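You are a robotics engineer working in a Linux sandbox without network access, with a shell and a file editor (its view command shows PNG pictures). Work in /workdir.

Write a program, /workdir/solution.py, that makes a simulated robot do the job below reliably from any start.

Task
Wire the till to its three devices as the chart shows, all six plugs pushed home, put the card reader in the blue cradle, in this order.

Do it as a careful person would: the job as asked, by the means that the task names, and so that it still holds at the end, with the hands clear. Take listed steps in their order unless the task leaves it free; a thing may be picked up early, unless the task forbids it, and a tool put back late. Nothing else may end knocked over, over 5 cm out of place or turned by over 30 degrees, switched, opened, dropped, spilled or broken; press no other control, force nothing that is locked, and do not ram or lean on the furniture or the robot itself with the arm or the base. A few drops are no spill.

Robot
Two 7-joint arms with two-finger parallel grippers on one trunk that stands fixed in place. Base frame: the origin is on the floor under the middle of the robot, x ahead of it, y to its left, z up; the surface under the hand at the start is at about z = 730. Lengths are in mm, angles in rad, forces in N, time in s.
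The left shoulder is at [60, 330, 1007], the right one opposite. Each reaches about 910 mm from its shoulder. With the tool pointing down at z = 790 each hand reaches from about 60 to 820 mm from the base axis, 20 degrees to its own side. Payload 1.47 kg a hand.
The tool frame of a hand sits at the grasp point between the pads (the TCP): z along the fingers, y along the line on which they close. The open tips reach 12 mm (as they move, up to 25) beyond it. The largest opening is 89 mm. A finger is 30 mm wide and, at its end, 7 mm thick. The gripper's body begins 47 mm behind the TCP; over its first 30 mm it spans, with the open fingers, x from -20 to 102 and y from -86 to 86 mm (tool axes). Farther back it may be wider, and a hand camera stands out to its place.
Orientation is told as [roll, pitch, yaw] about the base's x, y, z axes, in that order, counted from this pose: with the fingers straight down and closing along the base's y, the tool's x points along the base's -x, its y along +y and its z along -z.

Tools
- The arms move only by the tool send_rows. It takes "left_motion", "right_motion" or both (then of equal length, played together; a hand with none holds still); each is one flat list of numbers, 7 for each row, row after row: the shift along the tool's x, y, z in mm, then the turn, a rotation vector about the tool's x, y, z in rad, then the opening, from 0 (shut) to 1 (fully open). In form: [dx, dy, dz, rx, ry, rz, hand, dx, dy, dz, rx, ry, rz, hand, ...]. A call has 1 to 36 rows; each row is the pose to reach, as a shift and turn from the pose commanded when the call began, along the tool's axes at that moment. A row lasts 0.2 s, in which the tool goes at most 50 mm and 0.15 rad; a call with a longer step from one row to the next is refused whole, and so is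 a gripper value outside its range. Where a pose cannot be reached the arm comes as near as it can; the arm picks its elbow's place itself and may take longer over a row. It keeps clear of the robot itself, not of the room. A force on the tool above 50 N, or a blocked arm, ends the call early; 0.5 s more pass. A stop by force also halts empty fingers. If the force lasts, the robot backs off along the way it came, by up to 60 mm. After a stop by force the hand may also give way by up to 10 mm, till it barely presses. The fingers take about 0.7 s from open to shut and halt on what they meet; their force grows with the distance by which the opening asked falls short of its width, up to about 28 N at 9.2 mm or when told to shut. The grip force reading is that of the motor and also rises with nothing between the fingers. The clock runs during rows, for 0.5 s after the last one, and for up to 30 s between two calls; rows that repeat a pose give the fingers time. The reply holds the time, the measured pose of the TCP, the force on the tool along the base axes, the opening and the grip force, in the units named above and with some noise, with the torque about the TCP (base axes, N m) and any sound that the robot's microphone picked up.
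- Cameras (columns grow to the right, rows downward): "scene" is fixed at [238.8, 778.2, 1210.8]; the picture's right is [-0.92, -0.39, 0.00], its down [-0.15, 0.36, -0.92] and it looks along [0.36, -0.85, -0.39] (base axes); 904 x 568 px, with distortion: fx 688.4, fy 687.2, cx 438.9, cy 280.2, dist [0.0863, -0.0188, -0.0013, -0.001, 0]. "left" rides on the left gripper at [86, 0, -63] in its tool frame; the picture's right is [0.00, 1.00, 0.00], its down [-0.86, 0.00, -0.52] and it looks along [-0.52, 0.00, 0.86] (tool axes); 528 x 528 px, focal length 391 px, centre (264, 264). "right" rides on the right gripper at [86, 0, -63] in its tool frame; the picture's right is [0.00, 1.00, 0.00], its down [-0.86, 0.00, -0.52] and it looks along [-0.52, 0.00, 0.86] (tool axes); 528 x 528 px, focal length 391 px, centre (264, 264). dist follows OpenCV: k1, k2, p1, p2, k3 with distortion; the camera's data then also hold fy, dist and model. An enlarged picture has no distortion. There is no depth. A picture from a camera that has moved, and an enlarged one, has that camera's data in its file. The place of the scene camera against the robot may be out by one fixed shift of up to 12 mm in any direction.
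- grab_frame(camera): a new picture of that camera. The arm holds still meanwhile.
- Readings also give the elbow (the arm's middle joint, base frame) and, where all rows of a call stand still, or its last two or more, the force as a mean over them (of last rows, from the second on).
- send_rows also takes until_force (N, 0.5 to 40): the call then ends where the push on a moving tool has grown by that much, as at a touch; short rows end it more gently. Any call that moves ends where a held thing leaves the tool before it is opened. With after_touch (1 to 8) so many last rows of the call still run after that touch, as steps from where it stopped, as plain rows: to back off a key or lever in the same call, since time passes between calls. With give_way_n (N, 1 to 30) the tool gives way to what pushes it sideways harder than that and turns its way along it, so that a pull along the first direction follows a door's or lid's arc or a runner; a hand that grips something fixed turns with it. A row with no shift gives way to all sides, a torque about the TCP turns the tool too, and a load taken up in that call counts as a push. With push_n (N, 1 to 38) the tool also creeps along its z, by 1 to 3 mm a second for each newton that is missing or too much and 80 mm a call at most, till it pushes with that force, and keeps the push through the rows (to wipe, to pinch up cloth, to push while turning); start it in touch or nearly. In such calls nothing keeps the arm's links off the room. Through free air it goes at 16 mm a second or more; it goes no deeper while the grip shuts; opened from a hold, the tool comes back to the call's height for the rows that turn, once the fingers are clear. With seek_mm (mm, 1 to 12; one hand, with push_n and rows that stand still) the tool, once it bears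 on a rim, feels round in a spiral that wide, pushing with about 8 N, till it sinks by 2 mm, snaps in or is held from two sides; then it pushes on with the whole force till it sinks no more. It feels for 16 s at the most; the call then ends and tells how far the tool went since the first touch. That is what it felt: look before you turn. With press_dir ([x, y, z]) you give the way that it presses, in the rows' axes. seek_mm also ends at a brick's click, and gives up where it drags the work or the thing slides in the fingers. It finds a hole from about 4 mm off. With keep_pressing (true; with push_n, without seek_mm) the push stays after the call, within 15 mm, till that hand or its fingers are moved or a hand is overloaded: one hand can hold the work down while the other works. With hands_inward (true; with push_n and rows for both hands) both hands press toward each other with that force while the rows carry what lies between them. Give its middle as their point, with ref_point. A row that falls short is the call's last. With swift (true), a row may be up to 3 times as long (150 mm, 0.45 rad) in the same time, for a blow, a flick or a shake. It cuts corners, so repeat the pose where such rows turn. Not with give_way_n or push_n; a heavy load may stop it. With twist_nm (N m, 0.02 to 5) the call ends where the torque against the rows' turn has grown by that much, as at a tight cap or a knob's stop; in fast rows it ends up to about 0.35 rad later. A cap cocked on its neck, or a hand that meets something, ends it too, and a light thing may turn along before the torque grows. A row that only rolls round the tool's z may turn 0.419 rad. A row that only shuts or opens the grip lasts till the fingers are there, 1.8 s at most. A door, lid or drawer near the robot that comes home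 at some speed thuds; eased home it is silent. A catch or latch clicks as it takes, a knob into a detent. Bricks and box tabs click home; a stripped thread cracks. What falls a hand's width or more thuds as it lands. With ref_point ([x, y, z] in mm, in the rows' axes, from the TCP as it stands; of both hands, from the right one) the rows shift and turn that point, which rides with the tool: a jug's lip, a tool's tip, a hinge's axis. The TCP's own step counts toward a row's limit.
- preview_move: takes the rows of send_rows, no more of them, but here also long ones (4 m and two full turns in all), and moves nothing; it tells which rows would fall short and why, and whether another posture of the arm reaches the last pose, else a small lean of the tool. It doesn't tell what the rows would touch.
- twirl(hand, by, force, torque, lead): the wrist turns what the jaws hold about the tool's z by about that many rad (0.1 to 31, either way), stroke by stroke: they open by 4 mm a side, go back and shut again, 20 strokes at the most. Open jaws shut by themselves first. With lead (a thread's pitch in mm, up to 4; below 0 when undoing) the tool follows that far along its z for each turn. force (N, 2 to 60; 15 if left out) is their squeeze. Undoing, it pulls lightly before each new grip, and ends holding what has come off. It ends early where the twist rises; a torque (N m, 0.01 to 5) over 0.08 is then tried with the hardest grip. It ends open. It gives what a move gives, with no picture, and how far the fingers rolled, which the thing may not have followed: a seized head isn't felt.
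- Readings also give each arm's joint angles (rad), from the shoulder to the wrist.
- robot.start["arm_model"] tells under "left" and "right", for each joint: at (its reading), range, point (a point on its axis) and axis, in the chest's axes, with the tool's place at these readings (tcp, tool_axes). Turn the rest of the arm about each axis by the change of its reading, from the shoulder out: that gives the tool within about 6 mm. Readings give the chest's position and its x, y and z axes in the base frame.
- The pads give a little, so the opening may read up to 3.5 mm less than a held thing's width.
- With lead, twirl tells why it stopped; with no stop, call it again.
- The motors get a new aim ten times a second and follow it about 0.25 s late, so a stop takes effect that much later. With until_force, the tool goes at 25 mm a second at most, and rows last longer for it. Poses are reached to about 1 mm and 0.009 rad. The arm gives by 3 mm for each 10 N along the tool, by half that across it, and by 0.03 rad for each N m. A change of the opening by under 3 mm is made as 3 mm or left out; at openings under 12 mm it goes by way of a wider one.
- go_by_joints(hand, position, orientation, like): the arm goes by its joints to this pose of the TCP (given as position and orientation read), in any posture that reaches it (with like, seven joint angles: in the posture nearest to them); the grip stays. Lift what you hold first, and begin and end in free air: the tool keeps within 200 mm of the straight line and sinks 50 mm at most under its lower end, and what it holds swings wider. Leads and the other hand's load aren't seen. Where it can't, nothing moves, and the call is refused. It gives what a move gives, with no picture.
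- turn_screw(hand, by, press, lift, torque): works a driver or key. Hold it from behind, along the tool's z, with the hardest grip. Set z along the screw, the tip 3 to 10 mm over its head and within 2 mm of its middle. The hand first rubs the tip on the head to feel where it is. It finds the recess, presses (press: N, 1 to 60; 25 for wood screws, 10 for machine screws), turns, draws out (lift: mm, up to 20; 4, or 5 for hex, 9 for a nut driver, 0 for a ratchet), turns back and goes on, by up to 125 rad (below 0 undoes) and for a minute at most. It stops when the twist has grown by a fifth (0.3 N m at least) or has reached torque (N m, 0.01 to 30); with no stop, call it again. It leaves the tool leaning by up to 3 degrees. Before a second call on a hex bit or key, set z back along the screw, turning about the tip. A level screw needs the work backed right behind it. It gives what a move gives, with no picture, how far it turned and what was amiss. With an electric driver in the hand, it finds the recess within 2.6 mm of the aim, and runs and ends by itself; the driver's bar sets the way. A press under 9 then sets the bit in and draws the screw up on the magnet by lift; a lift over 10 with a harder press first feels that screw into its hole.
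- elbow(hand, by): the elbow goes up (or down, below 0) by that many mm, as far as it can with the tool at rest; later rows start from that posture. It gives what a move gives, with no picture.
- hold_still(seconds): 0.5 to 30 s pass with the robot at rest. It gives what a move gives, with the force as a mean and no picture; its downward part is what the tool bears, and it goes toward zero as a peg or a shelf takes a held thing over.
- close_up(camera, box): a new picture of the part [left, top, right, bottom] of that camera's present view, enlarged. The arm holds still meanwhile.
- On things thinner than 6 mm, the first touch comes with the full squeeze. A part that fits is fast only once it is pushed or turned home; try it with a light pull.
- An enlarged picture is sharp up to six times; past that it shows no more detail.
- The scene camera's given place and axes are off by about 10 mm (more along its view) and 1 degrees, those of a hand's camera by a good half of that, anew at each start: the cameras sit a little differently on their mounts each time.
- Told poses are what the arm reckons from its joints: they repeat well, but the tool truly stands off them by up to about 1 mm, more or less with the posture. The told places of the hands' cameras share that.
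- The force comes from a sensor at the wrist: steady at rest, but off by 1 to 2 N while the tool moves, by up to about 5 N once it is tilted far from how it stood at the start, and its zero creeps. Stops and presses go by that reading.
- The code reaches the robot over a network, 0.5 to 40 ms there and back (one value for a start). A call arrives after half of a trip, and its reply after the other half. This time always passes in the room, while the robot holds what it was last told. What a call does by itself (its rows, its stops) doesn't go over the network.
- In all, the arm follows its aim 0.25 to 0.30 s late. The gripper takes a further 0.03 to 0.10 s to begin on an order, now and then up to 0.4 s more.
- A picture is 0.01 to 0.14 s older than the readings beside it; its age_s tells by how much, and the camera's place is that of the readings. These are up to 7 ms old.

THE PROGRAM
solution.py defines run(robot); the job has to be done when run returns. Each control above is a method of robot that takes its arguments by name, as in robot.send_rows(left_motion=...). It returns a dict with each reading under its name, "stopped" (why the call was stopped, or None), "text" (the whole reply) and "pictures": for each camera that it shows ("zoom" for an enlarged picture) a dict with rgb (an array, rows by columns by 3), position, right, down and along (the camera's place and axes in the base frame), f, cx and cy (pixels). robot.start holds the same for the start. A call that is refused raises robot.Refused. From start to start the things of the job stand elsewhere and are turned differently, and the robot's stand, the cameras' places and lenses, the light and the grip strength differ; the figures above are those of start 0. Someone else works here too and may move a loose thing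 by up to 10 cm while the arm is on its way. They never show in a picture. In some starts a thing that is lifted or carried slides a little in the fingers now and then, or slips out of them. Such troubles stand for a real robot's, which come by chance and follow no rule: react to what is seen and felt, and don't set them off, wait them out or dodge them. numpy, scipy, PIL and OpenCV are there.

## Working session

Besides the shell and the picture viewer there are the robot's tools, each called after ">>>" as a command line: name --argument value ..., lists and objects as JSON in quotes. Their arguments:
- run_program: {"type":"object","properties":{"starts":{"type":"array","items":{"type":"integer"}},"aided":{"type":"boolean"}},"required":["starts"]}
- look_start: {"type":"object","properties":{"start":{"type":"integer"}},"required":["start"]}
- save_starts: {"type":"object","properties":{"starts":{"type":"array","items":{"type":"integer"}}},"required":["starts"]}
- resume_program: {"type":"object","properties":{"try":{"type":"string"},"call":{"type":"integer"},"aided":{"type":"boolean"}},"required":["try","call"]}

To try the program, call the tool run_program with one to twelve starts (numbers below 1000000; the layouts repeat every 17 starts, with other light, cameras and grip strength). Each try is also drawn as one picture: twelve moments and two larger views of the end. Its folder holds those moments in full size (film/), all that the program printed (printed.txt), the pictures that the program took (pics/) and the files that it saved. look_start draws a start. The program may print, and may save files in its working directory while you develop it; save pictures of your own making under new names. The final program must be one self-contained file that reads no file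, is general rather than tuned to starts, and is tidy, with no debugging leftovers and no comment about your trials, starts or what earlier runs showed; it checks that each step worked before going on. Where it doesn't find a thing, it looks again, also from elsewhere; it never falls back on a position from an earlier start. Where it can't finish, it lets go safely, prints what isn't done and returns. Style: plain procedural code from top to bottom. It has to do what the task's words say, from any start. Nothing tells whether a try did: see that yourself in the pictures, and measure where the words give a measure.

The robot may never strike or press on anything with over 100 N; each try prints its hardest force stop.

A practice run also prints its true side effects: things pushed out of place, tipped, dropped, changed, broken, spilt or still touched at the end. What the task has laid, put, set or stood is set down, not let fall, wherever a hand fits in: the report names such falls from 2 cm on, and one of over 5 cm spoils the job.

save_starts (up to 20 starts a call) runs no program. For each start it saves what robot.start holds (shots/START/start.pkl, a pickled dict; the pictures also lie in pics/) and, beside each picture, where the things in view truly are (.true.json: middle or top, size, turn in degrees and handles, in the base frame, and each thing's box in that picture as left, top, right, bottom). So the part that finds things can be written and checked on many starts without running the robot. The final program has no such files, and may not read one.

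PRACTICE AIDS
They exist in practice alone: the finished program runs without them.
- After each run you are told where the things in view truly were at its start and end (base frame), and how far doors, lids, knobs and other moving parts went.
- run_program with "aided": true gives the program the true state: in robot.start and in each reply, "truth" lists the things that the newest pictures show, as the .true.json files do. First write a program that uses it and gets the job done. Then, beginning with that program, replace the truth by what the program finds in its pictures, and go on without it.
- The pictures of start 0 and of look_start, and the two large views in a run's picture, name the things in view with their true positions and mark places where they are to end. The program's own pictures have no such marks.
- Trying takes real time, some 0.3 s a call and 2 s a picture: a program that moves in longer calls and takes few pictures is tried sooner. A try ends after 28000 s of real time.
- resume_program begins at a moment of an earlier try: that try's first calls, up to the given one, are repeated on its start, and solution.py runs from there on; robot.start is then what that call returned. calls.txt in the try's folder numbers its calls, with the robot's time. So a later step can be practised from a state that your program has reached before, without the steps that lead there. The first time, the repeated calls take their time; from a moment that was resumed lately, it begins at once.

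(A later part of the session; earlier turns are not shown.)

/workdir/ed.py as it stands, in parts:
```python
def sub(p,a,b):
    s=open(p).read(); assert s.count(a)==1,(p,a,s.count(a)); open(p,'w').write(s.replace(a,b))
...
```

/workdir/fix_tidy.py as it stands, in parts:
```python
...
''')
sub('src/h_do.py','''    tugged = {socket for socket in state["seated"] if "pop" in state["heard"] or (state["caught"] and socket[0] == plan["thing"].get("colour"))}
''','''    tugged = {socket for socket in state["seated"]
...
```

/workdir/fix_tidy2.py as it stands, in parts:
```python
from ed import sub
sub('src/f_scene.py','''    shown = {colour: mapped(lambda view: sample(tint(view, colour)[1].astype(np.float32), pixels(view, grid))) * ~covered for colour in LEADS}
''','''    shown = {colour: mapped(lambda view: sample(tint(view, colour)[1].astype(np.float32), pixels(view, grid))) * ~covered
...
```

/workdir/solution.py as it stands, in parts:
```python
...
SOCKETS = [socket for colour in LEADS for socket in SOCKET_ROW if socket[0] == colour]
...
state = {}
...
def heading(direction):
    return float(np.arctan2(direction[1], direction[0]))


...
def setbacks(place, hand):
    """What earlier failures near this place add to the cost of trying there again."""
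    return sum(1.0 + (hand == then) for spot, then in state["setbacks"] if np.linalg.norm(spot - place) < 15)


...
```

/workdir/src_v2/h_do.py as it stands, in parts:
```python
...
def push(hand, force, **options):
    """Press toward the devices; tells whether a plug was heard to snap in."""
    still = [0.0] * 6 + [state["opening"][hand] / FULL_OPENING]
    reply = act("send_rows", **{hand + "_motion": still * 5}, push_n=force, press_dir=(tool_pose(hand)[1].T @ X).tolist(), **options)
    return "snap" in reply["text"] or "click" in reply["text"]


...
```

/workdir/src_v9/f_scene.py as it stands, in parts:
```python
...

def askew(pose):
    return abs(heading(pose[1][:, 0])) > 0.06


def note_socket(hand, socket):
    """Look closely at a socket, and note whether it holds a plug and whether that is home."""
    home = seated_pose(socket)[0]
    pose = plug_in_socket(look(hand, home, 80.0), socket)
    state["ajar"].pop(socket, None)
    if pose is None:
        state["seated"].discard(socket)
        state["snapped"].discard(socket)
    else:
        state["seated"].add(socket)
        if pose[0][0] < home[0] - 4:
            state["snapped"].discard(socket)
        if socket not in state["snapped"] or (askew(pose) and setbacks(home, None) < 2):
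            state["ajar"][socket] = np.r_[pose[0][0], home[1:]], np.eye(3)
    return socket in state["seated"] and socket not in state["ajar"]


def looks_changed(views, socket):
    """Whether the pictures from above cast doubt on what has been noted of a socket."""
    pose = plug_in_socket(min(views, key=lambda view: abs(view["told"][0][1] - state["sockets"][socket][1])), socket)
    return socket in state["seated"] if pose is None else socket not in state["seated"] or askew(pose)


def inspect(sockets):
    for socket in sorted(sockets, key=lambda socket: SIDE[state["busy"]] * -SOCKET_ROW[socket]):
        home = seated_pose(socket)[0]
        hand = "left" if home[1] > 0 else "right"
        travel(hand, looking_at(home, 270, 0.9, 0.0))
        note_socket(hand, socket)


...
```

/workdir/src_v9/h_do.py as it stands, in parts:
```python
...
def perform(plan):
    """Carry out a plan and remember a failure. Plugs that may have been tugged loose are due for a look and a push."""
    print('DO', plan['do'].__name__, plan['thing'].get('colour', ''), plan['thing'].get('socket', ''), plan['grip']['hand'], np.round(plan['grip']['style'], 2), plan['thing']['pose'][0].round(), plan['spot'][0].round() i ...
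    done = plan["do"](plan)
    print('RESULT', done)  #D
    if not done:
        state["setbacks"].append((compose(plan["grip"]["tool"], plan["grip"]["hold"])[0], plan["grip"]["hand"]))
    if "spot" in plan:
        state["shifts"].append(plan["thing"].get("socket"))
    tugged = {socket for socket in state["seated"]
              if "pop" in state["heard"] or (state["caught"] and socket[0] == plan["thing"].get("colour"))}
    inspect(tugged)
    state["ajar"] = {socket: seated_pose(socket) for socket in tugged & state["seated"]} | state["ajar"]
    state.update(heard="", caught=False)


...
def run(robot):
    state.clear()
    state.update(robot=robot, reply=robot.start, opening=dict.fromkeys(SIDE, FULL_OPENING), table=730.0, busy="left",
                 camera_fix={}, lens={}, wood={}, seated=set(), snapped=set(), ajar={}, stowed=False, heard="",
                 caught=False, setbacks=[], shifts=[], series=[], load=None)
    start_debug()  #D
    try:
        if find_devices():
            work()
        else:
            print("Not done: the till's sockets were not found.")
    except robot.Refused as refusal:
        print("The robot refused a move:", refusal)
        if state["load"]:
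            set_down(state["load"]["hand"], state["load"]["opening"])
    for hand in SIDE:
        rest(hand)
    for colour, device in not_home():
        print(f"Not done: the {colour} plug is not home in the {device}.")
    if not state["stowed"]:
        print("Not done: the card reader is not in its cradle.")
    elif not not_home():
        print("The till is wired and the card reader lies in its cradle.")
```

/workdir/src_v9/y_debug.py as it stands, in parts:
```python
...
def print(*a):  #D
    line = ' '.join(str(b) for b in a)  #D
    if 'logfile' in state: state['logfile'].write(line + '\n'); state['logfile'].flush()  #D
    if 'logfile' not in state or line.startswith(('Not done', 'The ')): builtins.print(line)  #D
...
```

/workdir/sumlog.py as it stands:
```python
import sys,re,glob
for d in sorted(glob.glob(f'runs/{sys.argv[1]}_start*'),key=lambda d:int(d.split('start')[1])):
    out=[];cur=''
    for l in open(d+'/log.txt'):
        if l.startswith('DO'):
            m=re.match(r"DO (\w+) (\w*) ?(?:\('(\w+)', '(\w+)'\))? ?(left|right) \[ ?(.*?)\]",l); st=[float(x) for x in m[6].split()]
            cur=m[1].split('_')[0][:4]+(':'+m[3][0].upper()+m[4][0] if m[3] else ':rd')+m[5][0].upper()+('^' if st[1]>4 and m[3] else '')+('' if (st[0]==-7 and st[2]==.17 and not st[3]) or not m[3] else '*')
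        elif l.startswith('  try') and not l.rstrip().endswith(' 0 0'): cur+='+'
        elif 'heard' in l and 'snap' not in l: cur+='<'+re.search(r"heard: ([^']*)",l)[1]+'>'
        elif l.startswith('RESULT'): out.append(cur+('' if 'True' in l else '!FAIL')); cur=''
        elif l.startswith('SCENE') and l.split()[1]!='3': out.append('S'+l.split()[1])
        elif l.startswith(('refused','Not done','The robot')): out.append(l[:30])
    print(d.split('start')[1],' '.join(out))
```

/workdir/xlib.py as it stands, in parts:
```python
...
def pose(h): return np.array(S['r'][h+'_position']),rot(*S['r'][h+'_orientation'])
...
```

View /workdir/m.jpg

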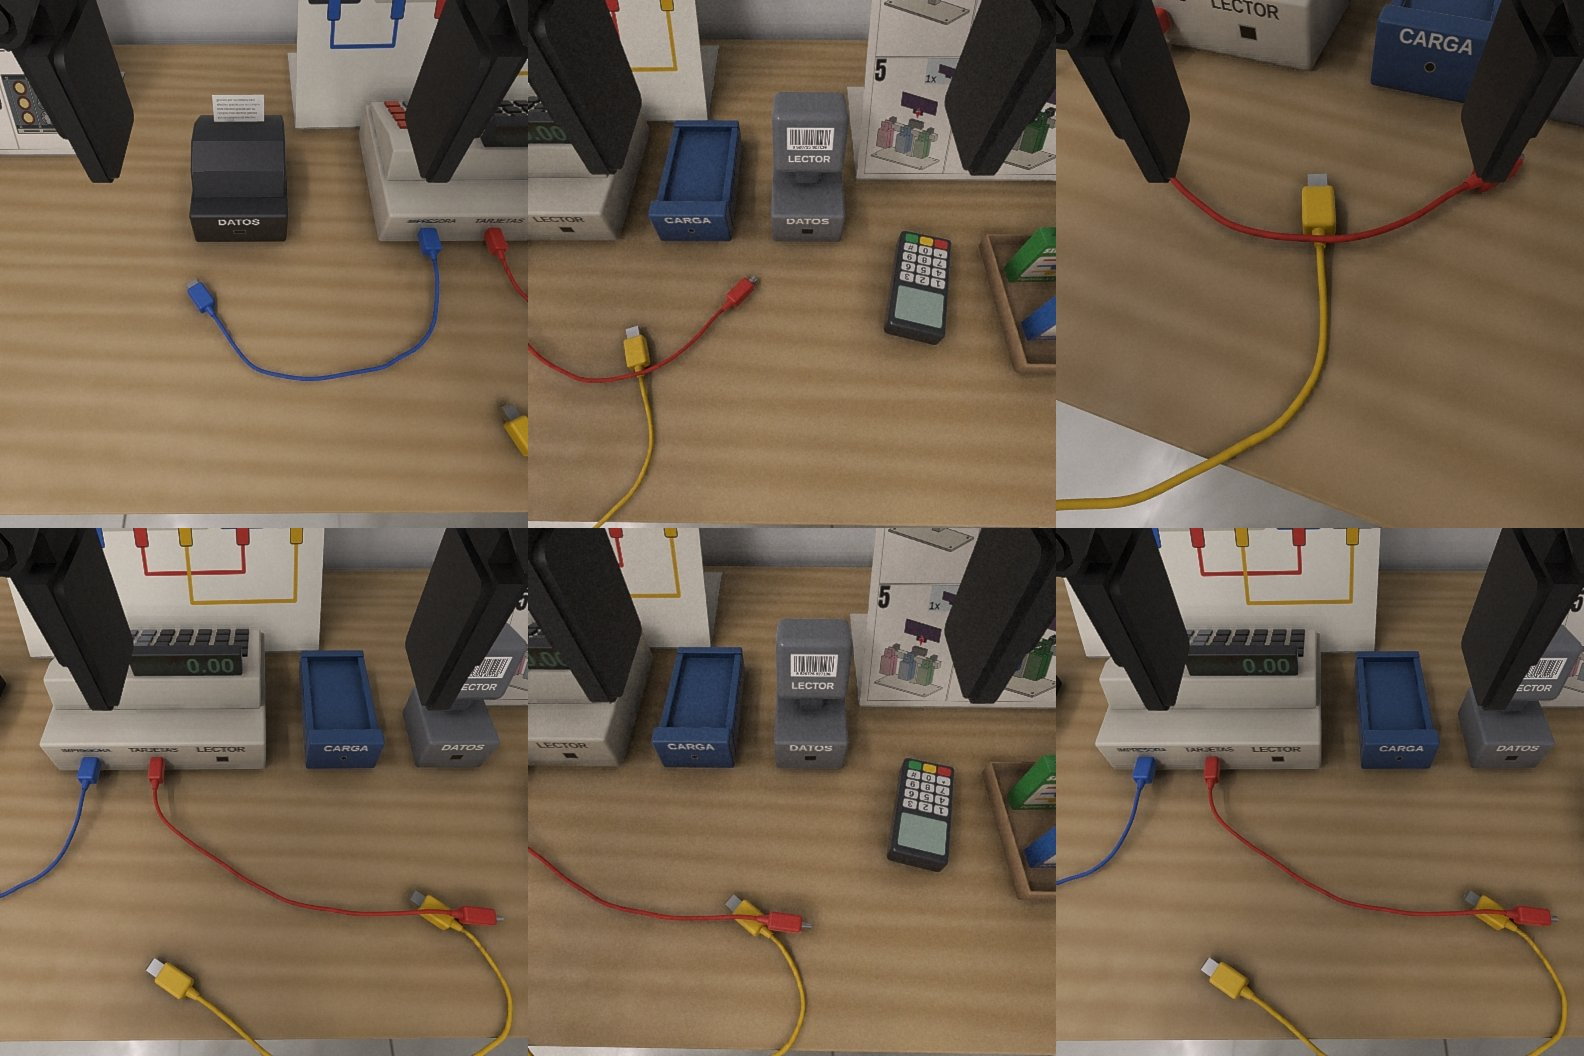

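```bash
cd /workdir && cat src/g_d_reader.py && cat src/g_a_grips.py | sed -n 1,104p && grep -n 'def looking_at' -A8 src/*.py
```

```text
# ---------------------------------------------------------------- plans for the reader

def reader_grips(scene, firm=False):
    """Grips round the reader's middle; unless they have to be firm, also by its ends and by its upper edges."""
    reader = scene["reader"]
    floor = max(reader["pose"][0][2] - state["table"] - READER_SIZE[2] / 2, 0.0)
    choices = itertools.product((0.0, -22.0, 22.0, -44.0, 44.0), (11.5, 17.0), (0.0, 0.17, 0.33, 0.48, 0.65), (0, 1))
    styles = [(along, floor + height, lean, flip, (along / 33) ** 2 + (height - 11.5) / 4 + lean + (lean > 0.5))
              for along, height, lean, flip in choices if not firm or (abs(along) < 30 and height < 14 and lean < 0.5)]
    return grips(scene, reader, reader["pose"], READER_SIZE[1], (80.0, 68.0, 63.0), styles)


def in_the_way(scene, pose):
    """How much the reader at this pose lies on cables, or where the last plug and its cable have to go."""
    socket = state["sockets"][SOCKETS[-1]]
    needed = patch((socket - 14 * Z, np.eye(3)), (-150, 0), (-35, 300), 10.0)
    return (on_map(scene["cables"], patch(pose, (-66, 66), (-35, 35))).sum() / 20
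            + 3 * (len(state["seated"]) < len(SOCKETS) and distance_to(needed, [(pose, READER_SIZE / 2)]) < 3))


def reader_spots(scene):
    """Free places for the reader, away from the cables and the sockets; the best first."""
    reader, spots = scene["reader"], []
    boxes = obstacles(scene, reader)
    for x, y, yaw in itertools.product(np.arange(-225.0, 0, 15.0), np.arange(-500.0, -150, 15.0), np.radians(np.arange(0, 180, 30))):
        pose = state["origin"] + [x, y, READER_SIZE[2] / 2], turned(yaw)
        outline = patch(shifted(pose, -6 * Z), (-68, 68), (-38, 38), 12.0)
        if outline[:, 0].min() > state["origin"][0] + FREE_STRETCH[0, 0] - 5 and distance_to(outline, boxes) > 3:
            remoteness = (y + 500) / 150 + max(x + 105, 0) / 100 + np.linalg.norm(pose[0] - reader["pose"][0]) / 400
            spots.append((in_the_way(scene, pose) + remoteness, pose))
    return sorted(spots, key=lambda spot: spot[0])


def plan_reader_aside(scene, lengthwise=False):
    """Lay the reader on a free place; `lengthwise` asks for a new one in the open, in line with the cradle."""
    best = None
    reader, ways = scene["reader"], reader_grips(scene)[:6]
    spots = reader_spots(scene)
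    if lengthwise:
        spots = [(cost, (place, axes)) for cost, (place, axes) in spots
                 if abs(axes[0, 0]) > 0.8 and place[0] < state["origin"][0] - 100 and np.linalg.norm(place - reader["pose"][0]) > 30]
    for cost, spot in spots[:40]:
        if best and cost > best["cost"]:
            break
        for grip, flip in itertools.product(ways, (0, 1)):
            goal = spot[0], spot[1] @ turned(flip * np.pi)
            turn = angle_between(goal[1], reader["pose"][1])
            total = cost + 0.2 * turn + carry_cost(grip, [goal], obstacles(scene, reader)) if turn < 2.2 else np.inf
            if total < (best["cost"] if best else np.inf):
                best = {"do": shift_reader, "thing": reader, "grip": grip, "spot": goal, "cost": total}
    return best


def plan_reader_drag(scene):
    """Slide a reader that the fingers cannot get round toward the open, with the shut fingertips on its screen."""
    reader = scene["reader"]
    pose, boxes = reader["pose"], obstacles(scene, reader)

    def room(shift):
        outline = patch(shifted(pose, shift), (-59, 59), (-28, 28), 8.0)
        return min(distance_to(outline, boxes), outline[:, 0].min() - state["origin"][0] - FREE_STRETCH[0, 0])

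    draws = [50 * turned(yaw)[:, 0] for yaw in np.arange(0, 2 * np.pi, np.pi / 12)]
    draw = max(draws, key=lambda draw: room(draw) - 0.3 * draw[0] - 100 * (room(draw / 3) < min(room(0 * draw), 2)))
    screen = pose[0] + pose[1] @ [25.0, 0.0, READER_SIZE[2] / 2]
    styles = [(0.0, screen[2] - state["table"], lean, 0, lean) for lean in (0.0, 0.3)]
    plans = [cheapest(grips(scene, reader, (screen, axes), 0.0, (0.0,), styles), [(screen + draw, axes)], boxes)
             for axes in map(turned, np.arange(0, 2 * np.pi, np.pi / 4))]
    plan = min(filter(None, plans), key=lambda plan: plan["cost"], default=None)
    return plan and dict(plan, do=drag_reader, thing=reader, spot=shifted(pose, draw))


def pocket_pose(grip):
    """Where the reader lies in the cradle, the way round that this grip brings it."""
    return pocket_middle(), turned(grip["style"][3] * np.pi)


def plan_cradle(scene):
    boxes = fixed_boxes(DEVICE_BOXES + BORDER_BOXES)
    way = np.array([[-165, 0, 26], [0, 0, 26], [0, 0, 0]])
    options = [(carry_cost(grip, [shifted(pocket_pose(grip), shift) for shift in way], boxes), grip)
               for grip in reader_grips(scene, firm=True)]
    cost, grip = min(options + [(np.inf, None)], key=lambda option: option[0])
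    return {"do": cradle_reader, "thing": scene["reader"], "grip": grip, "cost": cost} if np.isfinite(cost) else None


def plan_stowing(scene):
    """The next step toward having the reader in its cradle."""
    return scene["reader"] and (plan_cradle(scene) or plan_reader_aside(scene, lengthwise=True) or plan_reader_drag(scene))


def plan_wiring(scene):
    """The next step toward having every plug in its socket."""
    for socket, pose in state["ajar"].items():
        plug = {"colour": socket[0], "socket": socket, "pose": pose}
        plan = plan_insert(scene, dict(plug, grips=plug_grips(scene, plug)), seated_pose(socket))
        if plan:
            return plan
    for plug in scene["plugs"]:
        plug["grips"] = plug_grips(scene, plug) if plug["view"] else []
    reader = scene["reader"]
    if reader and state["shifts"].count(None) < 3:
        hampered = any(not plug["grips"] and distance_to(plug["pose"][0], [reader["box"]]) < 45 for plug in scene["plugs"])
        plan = plan_reader_aside(scene) if hampered or scene["missing"] or in_the_way(scene, reader["pose"]) > 0.3 else None
        if plan:
            return plan
    return plan_plugs(scene)


# ---------------------------------------------------------------- grips

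def finger_reach(opening):
    """How far the fingertips stand beyond the TCP."""
    return np.interp(opening, [0, 18, 31, 58, 89], [24.1, 24.9, 24.6, 21.3, 12.0])


def gripper_points(opening):
    """Points on the fingers, the gripper's body and its camera, in the tool frame."""
    tip, inner = finger_reach(opening), opening / 2
    sections = [(-15, 15, inner + 7, tip), (-15, 15, inner + 7, tip - 9), (-15, 15, inner + 14, tip - 11),
                (-15, 15, inner + 15, tip - 23), (-17, 17, inner + 20, tip - 35), (-20, 20, inner + 27, tip - 47),
                (-20, 20, 53 + 0.37 * opening, -37 - 0.29 * opening), (-28, 28, 53 + 0.37 * opening, -80), (-37, 37, 50, -137),
                (-57, -34, 17, -73), (-57, -34, 17, -115), (40, 102, 45, -62), (40, 115, 45, -95)]
    points = [(x, y, z) for low, high, half, z in sections for x in np.linspace(low, high, 5) for y in (-half, half)]
    points += [(x, y, z) for low, high, half, z in sections[6:] for x in (low, high) for y in (-half / 2, 0, half / 2)]
    return np.array(points + [(x, y, tip) for x in (-15, 0, 15) for y in (-inner, inner)])


def clearance(poses, opening, boxes):
    points = gripper_points(opening)
    return distance_to(np.concatenate([place + points @ axes.T for place, axes in poses]), boxes)


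def backed(tool, distance):
    return shifted(tool, -distance * tool[1][:, 2])


def level(pose):
    return pose[0], turned(heading(pose[1][:, 0]))


def way_in(tool):
    return [backed(tool, distance) for distance in (0, 12, 25, 45, HOVER)]


def dip(pose):
    """How far a thing lies nose down; little counts as nothing."""
    angle = -float(np.arcsin(pose[1][2, 0]))
    return angle if abs(angle) > 0.13 else 0.0


def grip_pose(pose, width, along, height, lean, flip):
    """The tool pose with the shut fingertips `height` over the table, on a thing at this pose."""
    axes = tool_axes(heading(pose[1][:, 0]) + flip * np.pi, lean)
    tips = pose[0] + along * level(pose)[1][:, 0]
    tips[2] = state["table"] + height + 15 * abs(np.sin(lean))
    return tips - finger_reach(width) * axes[:, 2], axes


def on_cable(scene, tool, width, opening):
    """Whether a cable lies where the fingers come down and shut."""
    tips = level((tool[0] + finger_reach(opening) * tool[1][:, 2], tool[1]))
    sides = [patch(tips, (-17, 17), (side * (width / 2 + 4), side * (opening / 2 + 9))) for side in (-1, 1)]
    return on_map(scene["cables"], np.concatenate(sides)).sum() > 2


def grips(scene, thing, pose, width, openings, styles):
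    """Ways for either hand to take hold at a pose without touching anything else, the easiest first.

    A style is (shift along the thing, the tips' height, lean of the tool, whether it faces backward, its cost).
    """
    found, boxes = [], obstacles(scene, thing)
    for along, height, lean, flip, cost in styles:
        tool = grip_pose(pose, width, along, height, lean, flip)
        rooms = [(clearance(way_in(tool), opening, boxes), opening) for opening in openings
                 if height > CABLE_HEIGHT or not on_cable(scene, tool, width, opening)]
        room, opening = max(rooms, key=lambda pair: min(pair[0], 4.0) + 0.01 * pair[1], default=(0.0, None))
        if room < 1.0:
            continue
        for hand, wrist in itertools.product(SIDE, (-2.5, 2.5)):
            joints, strain = path_strain(hand, [overhead(backed(tool, HOVER)), backed(tool, HOVER), tool], wrist)
            if strain < MOST_STRAIN:
                found.append({"hand": hand, "wrist": joints[6], "tool": tool, "hold": compose(inverse(tool), level(pose)),
                              "width": width, "opening": opening, "style": (along, height, lean, flip), "strain": strain, "boxes": boxes,
                              "cost": cost + 0.3 * max(6.0 - room, 0) + setbacks(pose[0], hand) + 0.05 * (hand != state["busy"])})
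    return sorted(found, key=lambda grip: grip["cost"] + grip["strain"])


def setbacks(place, hand):
    """What earlier failures near this place add to the cost of trying there again."""
    return sum(1.0 + (hand == then) for spot, then in state["setbacks"] if np.linalg.norm(spot - place) < 15)


def holding(grip, pose):
    """The tool pose that puts the held thing at this pose."""
    return compose(pose, inverse(grip["hold"]))


def carry_cost(grip, poses, boxes):
    """The cost of a grip that also has to bring its thing through these poses."""
    tools = [holding(grip, pose) for pose in poses]
    room = clearance(tools + [backed(tools[-1], 40)], grip["width"] + 14, boxes)
    if room < 1.0:
        return np.inf
    return grip["cost"] + 0.3 * max(5.0 - room, 0) + max(grip["strain"], path_strain(grip["hand"], tools, grip["wrist"])[1])


def cheapest(grips, poses, boxes):
    """The plan with the best of these grips for bringing a thing through the poses, or None."""
    plans = [{"grip": grip, "cost": carry_cost(grip, poses, boxes)} for grip in grips]
    return min((plan for plan in plans if np.isfinite(plan["cost"])), key=lambda plan: plan["cost"], default=None)


src/c_camera.py:30:def looking_at(target, distance, elevation, yaw):
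src/c_camera.py-31-    """The tool pose whose camera looks down at a point."""
src/c_camera.py-32-    axes = tool_axes(yaw, np.arctan2(CAMERA_AXES[2, 2], -CAMERA_AXES[0, 2]) - elevation)
src/c_camera.py-33-    return target - axes @ (distance * CAMERA_AXES[:, 2] + CAMERA_PLACE), axes
src/c_camera.py-34-
src/c_camera.py-35-
src/c_camera.py-36-def camera_pose(view):
src/c_camera.py-37-    return mounted(view["told"], state["camera_fix"][view["hand"]])
src/c_camera.py-38-
```

```bash
cd /workdir && cat > fix_skew.py <<'EOF'
from ed import sub
sub('src/f_scene.py','''def askew(pose):
    return abs(heading(pose[1][:, 0])) > 0.06
''','''def askew(pose, limit):
    return abs(heading(pose[1][:, 0])) > limit
''')
sub('src/f_scene.py','(askew(pose) and setbacks(home, None) < 2)','(askew(pose, 0.02) and state["repushes"].count(socket) < 2)')
sub('src/f_scene.py','socket not in state["seated"] or askew(pose)','socket not in state["seated"] or askew(pose, 0.045)')
sub('src/h_do.py','''    """Carry out a plan and remember a failure. Plugs that may have been tugged loose are due for a look and a push."""
''','''    """Carry out a plan and remember a failure.

    Plugs that may have been tugged loose are due for a look and a push; once the last is in, all are looked at.
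    """
    target = plan["thing"].get("socket")
    if target in state["ajar"]:
        state["repushes"].append(target)
''')
sub('src/h_do.py','''        state["shifts"].append(plan["thing"].get("socket"))
''','''        state["shifts"].append(target)
''')
sub('src/h_do.py','''    inspect(tugged)
''','''    all_in = target and len(state["seated"]) == len(SOCKETS)
    inspect(SOCKETS if all_in else tugged | ({target} & set(state["ajar"])))
''')
sub('src/h_do.py','caught=False, setbacks=[], shifts=[], series=[], load=None)','caught=False, setbacks=[], shifts=[], repushes=[], series=[], load=None)')
sub('src/f_scene.py','''        note_socket(hand, socket)


def trace''','''        print('INSPECT', socket, hand)  #D
        note_socket(hand, socket)


def trace''')
EOF
python fix_skew.py && ./build.sh && grep -n 'askew' solution.py
```

```text
1950 solution.py
777:def askew(pose, limit):
793:        if socket not in state["snapped"] or (askew(pose, 0.02) and state["repushes"].count(socket) < 2):
801:    return socket in state["seated"] if pose is None else socket not in state["seated"] or askew(pose, 0.045)
```

>>> run_program --starts '[210,216,217,218,219,220]'

```text
start 210: the program ran to its end; ended at 941 s after 673 calls; force stops 0; side effects: none; picture: runs/023_start210/film.png
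truly, at the start (base frame, mm): blue lead middle [452.0, 562.0, 733.0]; blue plug middle [580.0, 595.0, 737.0], turned -118.0 degrees; blue plug middle [494.0, 437.0, 737.0], turned -118.0 degrees; yellow lead middle [386.0, 138.0, 730.0]; yellow plug middle [440.0, 278.0, 737.0], turned -69.0 degrees; yellow plug middle [520.0, 73.0, 737.0], turned -69.0 degrees; red lead middle [528.0, -6.0, 734.0]; red plug middle [633.0, 87.0, 737.0], turned -94.0 degrees; red plug middle [621.0, -93.0, 737.0], turned -94.0 degrees; card reader middle [594.0, -213.0, 744.0], turned 76.0 degrees; blue cradle top [743.0, 35.0, 760.0], turned -90.0 degrees
truly, at the end (base frame, mm): blue lead middle [549.0, 433.0, 741.0]; blue plug middle [639.0, 540.0, 754.0], turned -90.0 degrees; blue plug middle [639.0, 325.0, 754.0], turned -90.0 degrees; yellow lead middle [550.0, 44.0, 742.0]; yellow plug middle [641.0, 175.0, 754.0], turned -90.0 degrees; yellow plug middle [641.0, -95.0, 754.0], turned -90.0 degrees; red lead middle [547.0, 136.0, 742.0]; red plug middle [640.0, 250.0, 754.0], turned -90.0 degrees; red plug middle [640.0, 35.0, 754.0], turned -90.0 degrees; card reader middle [741.0, 32.0, 774.0], turned 90.0 degrees; blue cradle top [743.0, 35.0, 760.0], turned -90.0 degrees; birthday candle pack middle [547.0, -500.0, 787.0], turned -94.0 degrees; party whistle pack middle [547.0, -420.0, 787.0], turned -87.0 degrees; party balloon pack middle [547.0, -340.0, 787.0], turned -88.0 degrees; party balloon pack middle [613.0, -500.0, 787.0], turned -94.0 degrees; birthday candle pack middle [613.0, -420.0, 787.0], turned -87.0 degrees
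The till is wired and the card reader lies in its cradle.

start 216: the program ran to its end; ended at 765 s after 620 calls; force stops 0; side effects: none; picture: runs/023_start216/film.png
truly, at the start (base frame, mm): blue lead middle [538.0, 393.0, 733.0]; blue plug middle [641.0, 476.0, 737.0], turned -94.0 degrees; blue plug middle [627.0, 296.0, 737.0], turned -94.0 degrees; yellow lead middle [414.0, 37.0, 733.0]; yellow plug middle [537.0, 123.0, 737.0], turned -102.0 degrees; yellow plug middle [490.0, -92.0, 737.0], turned -102.0 degrees; red lead middle [495.0, -154.0, 733.0]; red plug middle [586.0, -63.0, 737.0], turned -86.0 degrees; red plug middle [598.0, -242.0, 737.0], turned -86.0 degrees; card reader middle [502.0, -353.0, 744.0], turned 61.0 degrees; blue cradle top [743.0, -115.0, 760.0], turned -90.0 degrees; party balloon pack middle [547.0, -490.0, 787.0], turned -88.0 degrees
truly, at the end (base frame, mm): blue lead middle [549.0, 283.0, 741.0]; blue plug middle [639.0, 390.0, 754.0], turned -90.0 degrees; blue plug middle [639.0, 175.0, 754.0], turned -90.0 degrees; yellow lead middle [551.0, -109.0, 740.0]; yellow plug middle [641.0, 25.0, 753.0], turned -90.0 degrees; yellow plug middle [641.0, -245.0, 754.0], turned -90.0 degrees; red lead middle [550.0, -4.0, 740.0]; red plug middle [640.0, 100.0, 754.0], turned -90.0 degrees; red plug middle [640.0, -115.0, 754.0], turned -90.0 degrees; card reader middle [741.0, -114.0, 774.0], turned 90.0 degrees; blue cradle top [743.0, -115.0, 760.0], turned -90.0 degrees; party balloon pack middle [547.0, -490.0, 787.0], turned -88.0 degrees; party whistle pack middle [547.0, -570.0, 787.0], turned -87.0 degrees; birthday candle pack middle [547.0, -650.0, 787.0], turned -94.0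 degrees; party whistle pack middle [613.0, -490.0, 787.0], turned -88.0 degrees; birthday candle pack middle [613.0, -570.0, 787.0], turned -87.0 degrees
The till is wired and the card reader lies in its cradle.

start 217: the program ran to its end; ended at 901 s after 693 calls; force stops 0; side effects: none; picture: runs/023_start217/film.png
truly, at the start (base frame, mm): blue lead middle [500.0, 355.0, 733.0]; blue plug middle [622.0, 408.0, 737.0], turned -109.0 degrees; blue plug middle [562.0, 238.0, 737.0], turned -109.0 degrees; yellow lead middle [611.0, 60.0, 733.0]; yellow plug middle [646.0, 202.0, 737.0], turned -62.0 degrees; yellow plug middle [749.0, 8.0, 737.0], turned -62.0 degrees; red lead middle [521.0, -92.0, 733.0]; red plug middle [577.0, 28.0, 737.0], turned -68.0 degrees; red plug middle [645.0, -139.0, 737.0], turned -68.0 degrees; card reader middle [610.0, -276.0, 744.0], turned 50.0 degrees; blue cradle top [793.0, -65.0, 760.0], turned -90.0 degrees; tomato price ticket middle [529.0, 775.0, 757.0], turned -90.0 degrees; party balloon pack middle [597.0, -440.0, 787.0], turned -88.0 degrees
truly, at the end (base frame, mm): blue lead middle [599.0, 333.0, 741.0]; blue plug middle [689.0, 440.0, 754.0], turned -90.0 degrees; blue plug middle [689.0, 225.0, 754.0], turned -90.0 degrees; yellow lead middle [612.0, -48.0, 745.0]; yellow plug middle [691.0, 75.0, 754.0], turned -89.0 degrees; yellow plug middle [691.0, -195.0, 754.0], turned -90.0 degrees; red lead middle [599.0, 41.0, 740.0]; red plug middle [690.0, 150.0, 754.0], turned -90.0 degrees; red plug middle [690.0, -65.0, 754.0], turned -90.0 degrees; card reader middle [789.0, -66.0, 774.0], turned 90.0 degrees; blue cradle top [793.0, -65.0, 760.0], turned -90.0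 degrees; party whistle pack middle [597.0, -520.0, 787.0], turned -87.0 degrees; party balloon pack middle [597.0, -440.0, 787.0], turned -88.0 degrees; birthday candle pack middle [597.0, -600.0, 787.0], turned -94.0 degrees; birthday candle pack middle [663.0, -520.0, 787.0], turned -87.0 degrees; card tray middle [630.0, -520.0, 741.0], turned -90.0 degrees
The till is wired and the card reader lies in its cradle.

start 218: the program ran to its end; ended at 1012 s after 740 calls; force stops 0; side effects: none; picture: runs/023_start218/film.png
truly, at the start (base frame, mm): blue lead middle [556.0, 421.0, 733.0]; blue plug middle [660.0, 504.0, 737.0], turned -94.0 degrees; blue plug middle [646.0, 324.0, 737.0], turned -94.0 degrees; yellow lead middle [614.0, 12.0, 733.0]; yellow plug middle [665.0, 153.0, 737.0], turned -67.0 degrees; yellow plug middle [751.0, -50.0, 737.0], turned -67.0 degrees; red lead middle [509.0, -44.0, 733.0]; red plug middle [582.0, 67.0, 738.0], turned -76.0 degrees; red plug middle [624.0, -108.0, 737.0], turned -76.0 degrees; card reader middle [510.0, -302.0, 744.0], turned -12.0 degrees; blue cradle top [793.0, -115.0, 760.0], turned -90.0 degrees; party balloon pack middle [597.0, -490.0, 787.0], turned -88.0 degrees
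truly, at the end (base frame, mm): blue lead middle [599.0, 283.0, 740.0]; blue plug middle [689.0, 390.0, 754.0], turned -90.0 degrees; blue plug middle [689.0, 175.0, 754.0], turned -90.0 degrees; yellow lead middle [602.0, -111.0, 740.0]; yellow plug middle [692.0, 25.0, 754.0], turned -90.0 degrees; yellow plug middle [691.0, -245.0, 754.0], turned -90.0 degrees; red lead middle [599.0, -8.0, 741.0]; red plug middle [690.0, 100.0, 754.0], turned -90.0 degrees; red plug middle [690.0, -115.0, 754.0], turned -90.0 degrees; card reader middle [793.0, -116.0, 774.0], turned 90.0 degrees; blue cradle top [793.0, -115.0, 760.0], turned -90.0 degrees; party balloon pack middle [597.0, -490.0, 787.0], turned -88.0 degrees; party whistle pack middle [597.0, -570.0, 787.0], turned -87.0 degrees; birthday candle pack middle [597.0, -650.0, 787.0], turned -94.0 degrees; party whistle pack middle [663.0, -490.0, 787.0], turned -88.0 degrees; birthday candle pack middle [663.0, -570.0, 787.0], turned -87.0 degrees
The till is wired and the card reader lies in its cradle.

start 219: the program ran to its end; ended at 851 s after 656 calls; force stops 0; side effects: none; picture: runs/023_start219/film.png
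truly, at the start (base frame, mm): blue lead middle [622.0, 312.0, 733.0]; blue plug middle [642.0, 442.0, 737.0], turned -51.0 degrees; blue plug middle [754.0, 302.0, 737.0], turned -52.0 degrees; yellow lead middle [549.0, 248.0, 734.0]; yellow plug middle [689.0, 277.0, 738.0], turned -131.0 degrees; yellow plug middle [567.0, 94.0, 737.0], turned -126.0 degrees; red lead middle [520.0, -128.0, 733.0]; red plug middle [619.0, -39.0, 737.0], turned -91.0 degrees; red plug middle [615.0, -219.0, 737.0], turned -91.0 degrees; card reader middle [576.0, -293.0, 744.0], turned -111.0 degrees; blue cradle top [793.0, -115.0, 760.0], turned -90.0 degrees
truly, at the end (base frame, mm): blue lead middle [599.0, 283.0, 741.0]; blue plug middle [689.0, 390.0, 754.0], turned -90.0 degrees; blue plug middle [689.0, 175.0, 754.0], turned -90.0 degrees; yellow lead middle [601.0, -109.0, 742.0]; yellow plug middle [691.0, 25.0, 754.0], turned -90.0 degrees; yellow plug middle [691.0, -245.0, 754.0], turned -90.0 degrees; red lead middle [599.0, -8.0, 740.0]; red plug middle [690.0, 100.0, 754.0], turned -90.0 degrees; red plug middle [690.0, -115.0, 754.0], turned -90.0 degrees; card reader middle [790.0, -115.0, 774.0], turned -90.0 degrees; blue cradle top [793.0, -115.0, 760.0], turned -90.0 degrees; party balloon pack middle [597.0, -490.0, 787.0], turned -88.0 degrees; party whistle pack middle [597.0, -570.0, 787.0], turned -87.0 degrees; birthday candle pack middle [597.0, -650.0, 787.0], turned -94.0 degrees; party whistle pack middle [663.0, -490.0, 787.0], turned -88.0 degrees; birthday candle pack middle [663.0, -570.0, 787.0], turned -87.0 degrees
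The till is wired and the card reader lies in its cradle.

start 220: the program ran to its end; ended at 882 s after 655 calls; force stops 0; side effects: none; picture: runs/023_start220/film.png
truly, at the start (base frame, mm): blue lead middle [559.0, 290.0, 733.0]; blue plug middle [671.0, 361.0, 737.0], turned -101.0 degrees; blue plug middle [636.0, 184.0, 737.0], turned -101.0 degrees; yellow lead middle [498.0, -146.0, 734.0]; yellow plug middle [605.0, -38.0, 737.0], turned -89.0 degrees; yellow plug middle [595.0, -258.0, 737.0], turned -92.0 degrees; red lead middle [501.0, -278.0, 733.0]; red plug middle [584.0, -179.0, 737.0], turned -82.0 degrees; red plug middle [612.0, -356.0, 737.0], turned -85.0 degrees; card reader middle [629.0, -432.0, 744.0], turned -89.0 degrees; blue cradle top [793.0, -265.0, 760.0], turned -90.0 degrees
truly, at the end (base frame, mm): blue lead middle [599.0, 132.0, 740.0]; blue plug middle [689.0, 240.0, 754.0], turned -90.0 degrees; blue plug middle [689.0, 25.0, 754.0], turned -90.0 degrees; yellow lead middle [601.0, -259.0, 742.0]; yellow plug middle [691.0, -125.0, 754.0], turned -90.0 degrees; yellow plug middle [691.0, -395.0, 754.0], turned -90.0 degrees; red lead middle [599.0, -158.0, 741.0]; red plug middle [690.0, -50.0, 754.0], turned -90.0 degrees; red plug middle [690.0, -265.0, 754.0], turned -90.0 degrees; card reader middle [788.0, -265.0, 774.0], turned -89.0 degrees; blue cradle top [793.0, -265.0, 760.0], turned -90.0 degrees; party balloon pack middle [597.0, -640.0, 787.0], turned -88.0 degrees; party whistle pack middle [597.0, -720.0, 787.0], turned -87.0 degrees
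The till is wired and the card reader lies in its cradle.
```

```bash
cd /workdir && python sumlog.py 023; echo; grep -v '^   [0-9]* [lr] \(go_b\|send\).*\(xxx\)' runs/023_start210/log.txt | awk '/^DO pull_plug/{f=1} f{print; n++} n>85{exit}' | cut -c1-190 | grep -v 'go_b' ; echo; for s in 210 216 217 218 219 220; do echo $s; grep -A12 '^INSPECT' runs/023_start$s/log.txt | awk '/^INSPECT/{h=$NF; w=1} w&&/seated\?/{print "  ",h,$0; w=0}' | cut -c1-120; done
```

```text
210 inse:RtL pull:YsL* inse:RtL^ pull:RcR* inse:RcR inse:YtL inse:YsR inse:BtL inse:BpL crad:rdL!FAIL crad:rdL
216 inse:BtL inse:BpL* shif:YsR^* inse:RcR shif:YsL^* shif:YtR inse:RtR inse:YtL inse:YsR crad:rdR
217 shif:rdR shif:RtL inse:RcR shif:YtL inse:BpL inse:BtL shif:RtL inse:YtR pull:YsR* inse:YsR inse:RtL crad:rdR
218 inse:BpL pull:YsR* shif:RtL inse:YtL inse:BtL shif:RcL^* inse:YsR shif:rdR!FAIL shif:rdR inse:RcR S4 inse:RtL S4 crad:rdR!FAIL crad:rdR
219 shif:rdR!FAIL shif:rdR inse:RtL shif:YtL shif:YsR inse:RcR inse:YtL inse:YsR inse:BtL* inse:BpL crad:rdR
220 shif:rdR shif:YtL shif:YsR inse:RtL inse:RcR inse:YtR inse:YsR shif:BtL inse:BpL inse:BtR crad:rdR

DO pull_plug yellow ('yellow', 'scanner') left [0.  0.3 0.  0. ] [519.  74. 737.] [483. -76. 737.] call 117
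   172 r send [320.1, -520.2, 1060.7] [-0.002, 0.0, -1.03] F[0.4, -0.1, -0.9] w88.8 j3,7 -0.18,-2.646   
   175 l send [470.9, 56.3, 844.9] [0.0, 0.001, 0.323] F[-0.2, 1.0, -0.1] w88.8 j3,7 0.005,-2.231   
  reaim [ 0.5 -0.2  0. ] 0.0 0.0
   178 l send [471.2, 55.9, 819.3] [-0.004, 0.002, 0.323] F[-0.1, 0.8, -0.5] w24.4 j3,7 0.01,-2.232   
   179 l send [471.7, 55.4, 790.4] [0.007, -0.004, 0.314] F[-0.2, 0.5, -0.5] w24.4 j3,7 0.01,-2.222   
   180 l send [470.8, 56.2, 761.3] [-0.003, 0.002, 0.323] F[-0.2, 0.9, -0.1] w24.4 j3,7 0.021,-2.227 {'until_force': 4.0}  
   181 l send [471.4, 55.8, 759.0] [-0.003, 0.002, 0.323] F[-0.4, 0.9, -0.1] w24.4 j3,7 0.021,-2.225 {'until_force': 4.0}  
   183 l send [471.1, 55.5, 755.0] [-0.003, 0.002, 0.323] F[-0.2, 0.6, 0.2] w24.4 j3,7 0.021,-2.224 {'until_force': 3.0} stopped in row 6 (left hand): the force on the tool changed by as muc
  touch True 730.2
   184 l send [471.4, 55.7, 755.9] [-0.003, 0.002, 0.323] F[-0.4, 0.4, -0.3] w24.4 j3,7 0.023,-2.225   
   185 l send [471.4, 55.7, 755.9] [-0.003, 0.002, 0.323] F[-0.3, 0.4, -0.2] w3.2 j3,7 0.023,-2.225   
   186 l send [471.1, 55.8, 759.8] [-0.003, 0.002, 0.323] F[0.0, 1.0, -0.6] w3.2 j3,7 0.024,-2.225   
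   193 l send [435.2, -94.8, 759.6] [-0.003, 0.002, 0.323] F[-0.3, 1.4, -0.4] w3.2 j3,7 0.08,-1.927 {'until_force': 5.5}  
   194 l send [435.2, -95.0, 759.7] [-0.003, 0.002, 0.323] F[-0.1, 0.6, -0.2] w24.4 j3,7 0.08,-1.927   
   195 l send [434.8, -95.1, 779.8] [-0.003, 0.002, 0.323] F[-0.5, 0.8, -0.6] w24.4 j3,7 0.087,-1.927 {'until_force': 8.0}  
   196 l send [434.8, -94.4, 829.4] [-0.004, 0.001, 0.325] F[0.0, 0.7, -0.3] w24.4 j3,7 0.072,-1.944   
RESULT True
   198 l send [372.0, -94.9, 955.2] [0.002, 0.001, 0.325] F[0.1, 0.8, -0.5] w88.8 j3,7 0.131,-1.859   
   204 l send [485.2, 511.1, 1046.4] [-0.002, -0.002, 0.005] F[-0.1, 0.7, 0.0] w88.8 j3,7 0.051,2.74   
   213 l send [485.0, 125.7, 1047.0] [-0.005, -0.003, -0.005] F[-0.2, 0.9, -0.1] w88.8 j3,7 0.328,-2.71   
   216 l send [320.6, 519.2, 1059.6] [0.005, -0.003, 1.028] F[-0.3, 0.7, -0.3] w88.8 j3,7 -0.176,-2.639   
   219 r send [485.4, -80.4, 1046.6] [-0.002, 0.0, -0.002] F[0.3, 0.2, -0.3] w88.8 j3,7 0.11,-2.604   
  seated? ('red', 'till') [ 2.95 -0.65 -0.26] [0.033 0.014 0.063] 0.8
   223 r send [321.0, -520.0, 1060.0] [0.0, -0.004, -1.026] F[0.2, -0.1, -0.4] w88.8 j3,7 -0.18,-2.646   
   227 l send [561.2, 250.4, 913.3] [0.0, -0.126, -0.002] F[0.0, 0.5, -0.4] w88.8 j3,7 -0.119,-2.972   
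INSPECT ('red', 'till') left
  seated? ('red', 'till') [ 4.04 -0.93 -1.46] [-0.021  0.003  0.052] 0.95
  reader [ 593.1 -214.5  741.6] 2.89 [-0. -0.] 0.26 [0.01, 0.07, 0.04]
  covering {'y<r': 20.0}
SCENE 3 [('b', -161, 187, 10, -28, 1.93), ('b', -76, 344, 10, -27, 1.59), ('r', -179, -320, 11, -97, 1.93), ('y', -230, -43, 10, 59, 1.9), ('y', -176, -288, 11, 53, 1.68)]
  saved d04_scene real 348
DO insert_plug red ('red', 'till') left [-7.   17.7   0.17  0.  ] [640. 250. 753.]  call 156
   231 l send [540.5, 249.1, 955.6] [0.0, -0.126, -0.002] F[0.0, 0.7, -0.1] w88.8 j3,7 -0.11,-2.951   
   234 l send [614.2, 250.0, 863.5] [-0.004, -0.169, 0.0] F[-0.6, 0.4, 0.0] w88.8 j3,7 0.475,-2.798   
  reaim [-0.2  0.2  0. ] 0.0 0.0
   237 l send [618.0, 249.7, 839.1] [-0.002, -0.169, 0.002] F[0.2, 0.9, 0.3] w32.8 j3,7 0.449,-2.763   
   238 l send [622.5, 251.1, 809.6] [-0.002, -0.169, 0.002] F[0.1, 0.4, 0.2] w32.8 j3,7 0.415,-2.731   
   240 l send [627.9, 250.7, 781.7] [0.006, -0.173, -0.009] F[-0.1, 0.6, -0.3] w32.8 j3,7 0.377,-2.698 {'until_force': 4.0}  
   241 l send [628.1, 250.7, 775.1] [0.0, -0.168, 0.002] F[-0.4, 1.0, -0.1] w32.8 j3,7 0.374,-2.691 {'until_force': 4.0}  
   242 l send [627.9, 250.7, 775.0] [0.0, -0.168, 0.002] F[-0.7, 0.7, -0.1] w15.2 j3,7 0.374,-2.691   
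  width 15.2
   243 l send [627.9, 250.7, 775.0] [0.0, -0.168, 0.002] F[-0.8, 0.6, -0.1] w15.2 j3,7 0.374,-2.691   
   244 l send [627.9, 250.6, 775.1] [0.0, -0.166, 0.002] F[-4.3, 1.3, 1.5] w15.2 j3,7 0.374,-2.693   
  press [ 3.8  0.1 -0. ] [-3.5  0.7  1.6]  [-0.     0.002  0.   ]
   244 l send [628.0, 250.7, 775.1] [0.0, -0.164, 0.002] F[-5.9, 0.8, 2.1] w15.2 j3,7 0.375,-2.695   
  press [ 3.8  0.2 -0.1] [-5.1  0.2  2.2]  [-0.     0.004  0.   ]
   245 l send [628.3, 250.6, 775.1] [0.0, -0.161, 0.002] F[-8.6, 1.4, 3.3] w15.2 j3,7 0.375,-2.695   
  press [ 4.   0.1 -0.1] [-7.8  0.8  3.4]  [-0.     0.007  0.   ]
   246 l send [628.4, 250.6, 775.2] [0.0, -0.161, 0.002] F[-9.2, 1.4, 3.5] w15.2 j3,7 0.375,-2.695   
  press [ 4.1  0.1 -0. ] [-8.4  0.8  3.6]  [-0.     0.007  0.   ]
   247 l send [628.4, 250.6, 775.3] [0.0, -0.157, 0.002] F[-11.4, 1.7, 3.4] w15.2 j3,7 0.377,-2.697   
  press [4.1 0.1 0. ] [-10.6   1.1   3.5]  [-0.     0.011  0.   ]
   247 l send [628.5, 250.6, 775.3] [0.0, -0.157, 0.002] F[-13.1, 1.2, 4.2] w15.2 j3,7 0.377,-2.698   
  press [4.2 0.1 0. ] [-12.3   0.6   4.3]  [-0.     0.011  0.   ]
   248 l send [628.6, 250.5, 775.4] [0.0, -0.154, 0.002] F[-15.0, 1.4, 3.8] w15.2 j3,7 0.379,-2.7   
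  press [4.2 0.  0.1] [-14.2   0.8   3.9]  [-0.     0.014  0.   ]
   249 l send [628.6, 250.6, 775.4] [0.0, -0.152, 0.0] F[-16.5, 0.9, 4.3] w15.2 j3,7 0.379,-2.702   
  press [4.1 0.1 0.1] [-15.7   0.3   4.4]  [-0.     0.016 -0.002]
   250 l send [628.6, 250.5, 775.5] [0.001, -0.15, 0.002] F[-17.0, 1.6, 3.5] w15.2 j3,7 0.38,-2.702   
  press [4.1 0.  0.2] [-16.2   1.    3.6]  [0.001 0.018 0.   ]
   251 l send [628.7, 250.5, 775.6] [0.002, -0.149, 0.0] F[-18.8, 1.1, 4.1] w14.8 j3,7 0.38,-2.704   
  press [4.2 0.  0.3] [-18.    0.5   4.2]  [ 0.002  0.019 -0.002]
   251 l send [628.7, 250.5, 775.6] [0.002, -0.147, 0.0] F[-22.0, 1.7, 5.5] w14.8 j3,7 0.38,-2.705   
  press [4.1 0.  0.2] [-21.2   1.1   5.6]  [ 0.002  0.021 -0.002]
   252 l send [628.8, 250.5, 775.7] [0.001, -0.145, -0.002] F[-22.9, 0.9, 4.6] w14.8 j3,7 0.382,-2.709   
  press [4.2 0.  0.3] [-22.1   0.3   4.7]  [ 0.001  0.023 -0.004]
   253 l send [628.9, 250.5, 775.7] [0.002, -0.14, -0.002] F[-26.1, 1.4, 5.8] w14.8 j3,7 0.384,-2.71   
  press [4.2 0.  0.3] [-25.3   0.8   5.9]  [ 0.002  0.028 -0.004]
   254 l send [629.1, 250.5, 775.7] [0.002, -0.136, -0.002] F[-27.9, 1.5, 5.2] w14.8 j3,7 0.386,-2.712   
  press [4.3 0.  0.2] [-27.1   0.9   5.3]  [ 0.002  0.032 -0.004]
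   254 l send [628.9, 250.5, 775.4] [0.0, -0.143, 0.0] F[-16.3, 0.7, 0.4] w14.8 j3,7 0.384,-2.709   
   256 l send [628.9, 250.6, 775.4] [0.0, -0.143, 0.0] F[-0.2, 0.8, -0.2] w30.8 j3,7 0.386,-2.709   
   257 l send [635.2, 251.9, 800.9] [-0.003, -0.168, 0.009] F[-0.1, 0.5, -0.1] w30.8 j3,7 0.407,-2.717 {'until_force': 8.0}  
   258 l send [625.6, 251.4, 849.3] [-0.003, -0.168, 0.009] F[-0.7, 0.3, -0.7] w30.8 j3,7 0.466,-2.766   
  seated? ('red', 'till') [ 5.08  0.36 -1.62] [-0.01   0.005  0.001] 1.0
RESULT True

210
   left   seated? ('red', 'till') [ 4.04 -0.93 -1.46] [-0.021  0.003  0.052] 0.95
   left   seated? ('blue', 'printer') [ 4.18  0.2  -0.78] [0.    0.013 0.002] 1.0
   left   seated? ('blue', 'till') [ 4.44 -0.3  -0.78] [ 0.001  0.005 -0.006] 1.0
   left   seated? ('red', 'till') [ 4.74  0.47 -1.11] [-0.008 -0.002  0.001] 1.0
   left   seated? ('yellow', 'till') [ 4.55 -0.07 -1.64] [-0.001  0.002  0.004] 1.0
   left   seated? ('red', 'cradle') [ 0.7   2.96 -1.09] [-0.012  0.015  0.008] 1.0
   right   seated? ('yellow', 'scanner') [ 2.15  0.16 -0.91] [-0.003 -0.01  -0.004] 1.0
216
   right   seated? ('yellow', 'scanner') [ 1.76  0.02 -1.17] [-0.012 -0.03  -0.004] 1.0
   right   seated? ('red', 'cradle') [ 3.8  -0.45  0.54] [ 0.002 -0.036 -0.007] 1.0
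   left   seated? ('yellow', 'till') [ 1.15  0.15 -1.14] [-0.004 -0.032  0.003] 1.0
   left   seated? ('red', 'till') [ 1.16  0.01 -0.92] [-0.007 -0.011  0.007] 1.0
   left   seated? ('blue', 'till') [ 1.42  1.   -0.21] [ 0.004 -0.009  0.003] 1.0
   left   seated? ('blue', 'printer') [2.05 0.55 0.02] [ 0.001 -0.005  0.002] 1.0
217
   left   seated? ('blue', 'printer') [1.74 0.29 0.  ] [-0.003 -0.014  0.006] 1.0
   left   seated? ('blue', 'till') [1.82 0.17 0.03] [0.002 0.006 0.002] 1.0
   left   seated? ('red', 'till') [ 1.61  0.41 -0.63] [-0.008 -0.017  0.003] 1.0
   left   seated? ('yellow', 'till') [ 1.16  0.73 -1.05] [ 0.007 -0.011  0.013] 1.0
   right   seated? ('red', 'cradle') [ 0.22 -0.36 -0.17] [-0.005 -0.026  0.001] 1.0
   right   seated? ('yellow', 'scanner') [ 2.4   0.32 -0.94] [-0.006 -0.014 -0.002] 1.0
218
   left   seated? ('blue', 'printer') [-0.64 -0.83 -1.08] [-0.     0.008  0.013] 1.0
   left   seated? ('blue', 'till') [2.14 0.3  0.01] [ 0.005 -0.003  0.   ] 1.0
   left   seated? ('red', 'till') [ 2.86  0.53 -0.54] [-0.013 -0.012  0.002] 1.0
   left   seated? ('yellow', 'till') [ 2.37  0.41 -1.02] [ 0.004 -0.02   0.005] 1.0
   right   seated? ('red', 'cradle') [1.34 0.39 0.06] [-0.005 -0.025  0.   ] 1.0
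   right   seated? ('yellow', 'scanner') [ 2.53  0.51 -0.63] [ 0.004 -0.02   0.003] 1.0
219
   left   seated? ('blue', 'printer') [1.81 0.23 0.22] [ 0.002 -0.017  0.001] 1.0
   left   seated? ('blue', 'till') [1.71 0.39 0.09] [-0.003 -0.01  -0.007] 1.0
   left   seated? ('red', 'till') [ 1.4   0.12 -0.36] [ 0.002 -0.028  0.005] 1.0
   left   seated? ('yellow', 'till') [ 2.21  0.29 -0.81] [ 0.003 -0.026  0.005] 1.0
   right   seated? ('red', 'cradle') [ 1.29 -0.25 -0.12] [-0.01  -0.015 -0.003] 1.0
   right   seated? ('yellow', 'scanner') [ 2.12  0.05 -0.86] [ 0.    -0.011 -0.001] 1.0
220
   right   seated? ('yellow', 'scanner') [ 1.74 -0.08 -1.17] [-0.001 -0.022  0.001] 1.0
   right   seated? ('red', 'cradle') [ 0.69 -0.29 -0.32] [ 0.001 -0.015  0.   ] 1.0
   right   seated? ('yellow', 'till') [ 2.3   0.13 -1.02] [ 0.005 -0.011  0.007] 1.0
   right   seated? ('red', 'till') [ 1.26 -1.15 -0.93] [-0.006 -0.014  0.004] 1.0
   left   seated? ('blue', 'till') [ 1.74  0.82 -0.03] [ 0.005 -0.003  0.002] 1.0
   left   seated? ('blue', 'printer') [1.15 0.25 0.05] [-0.    -0.015  0.007] 1.0
```

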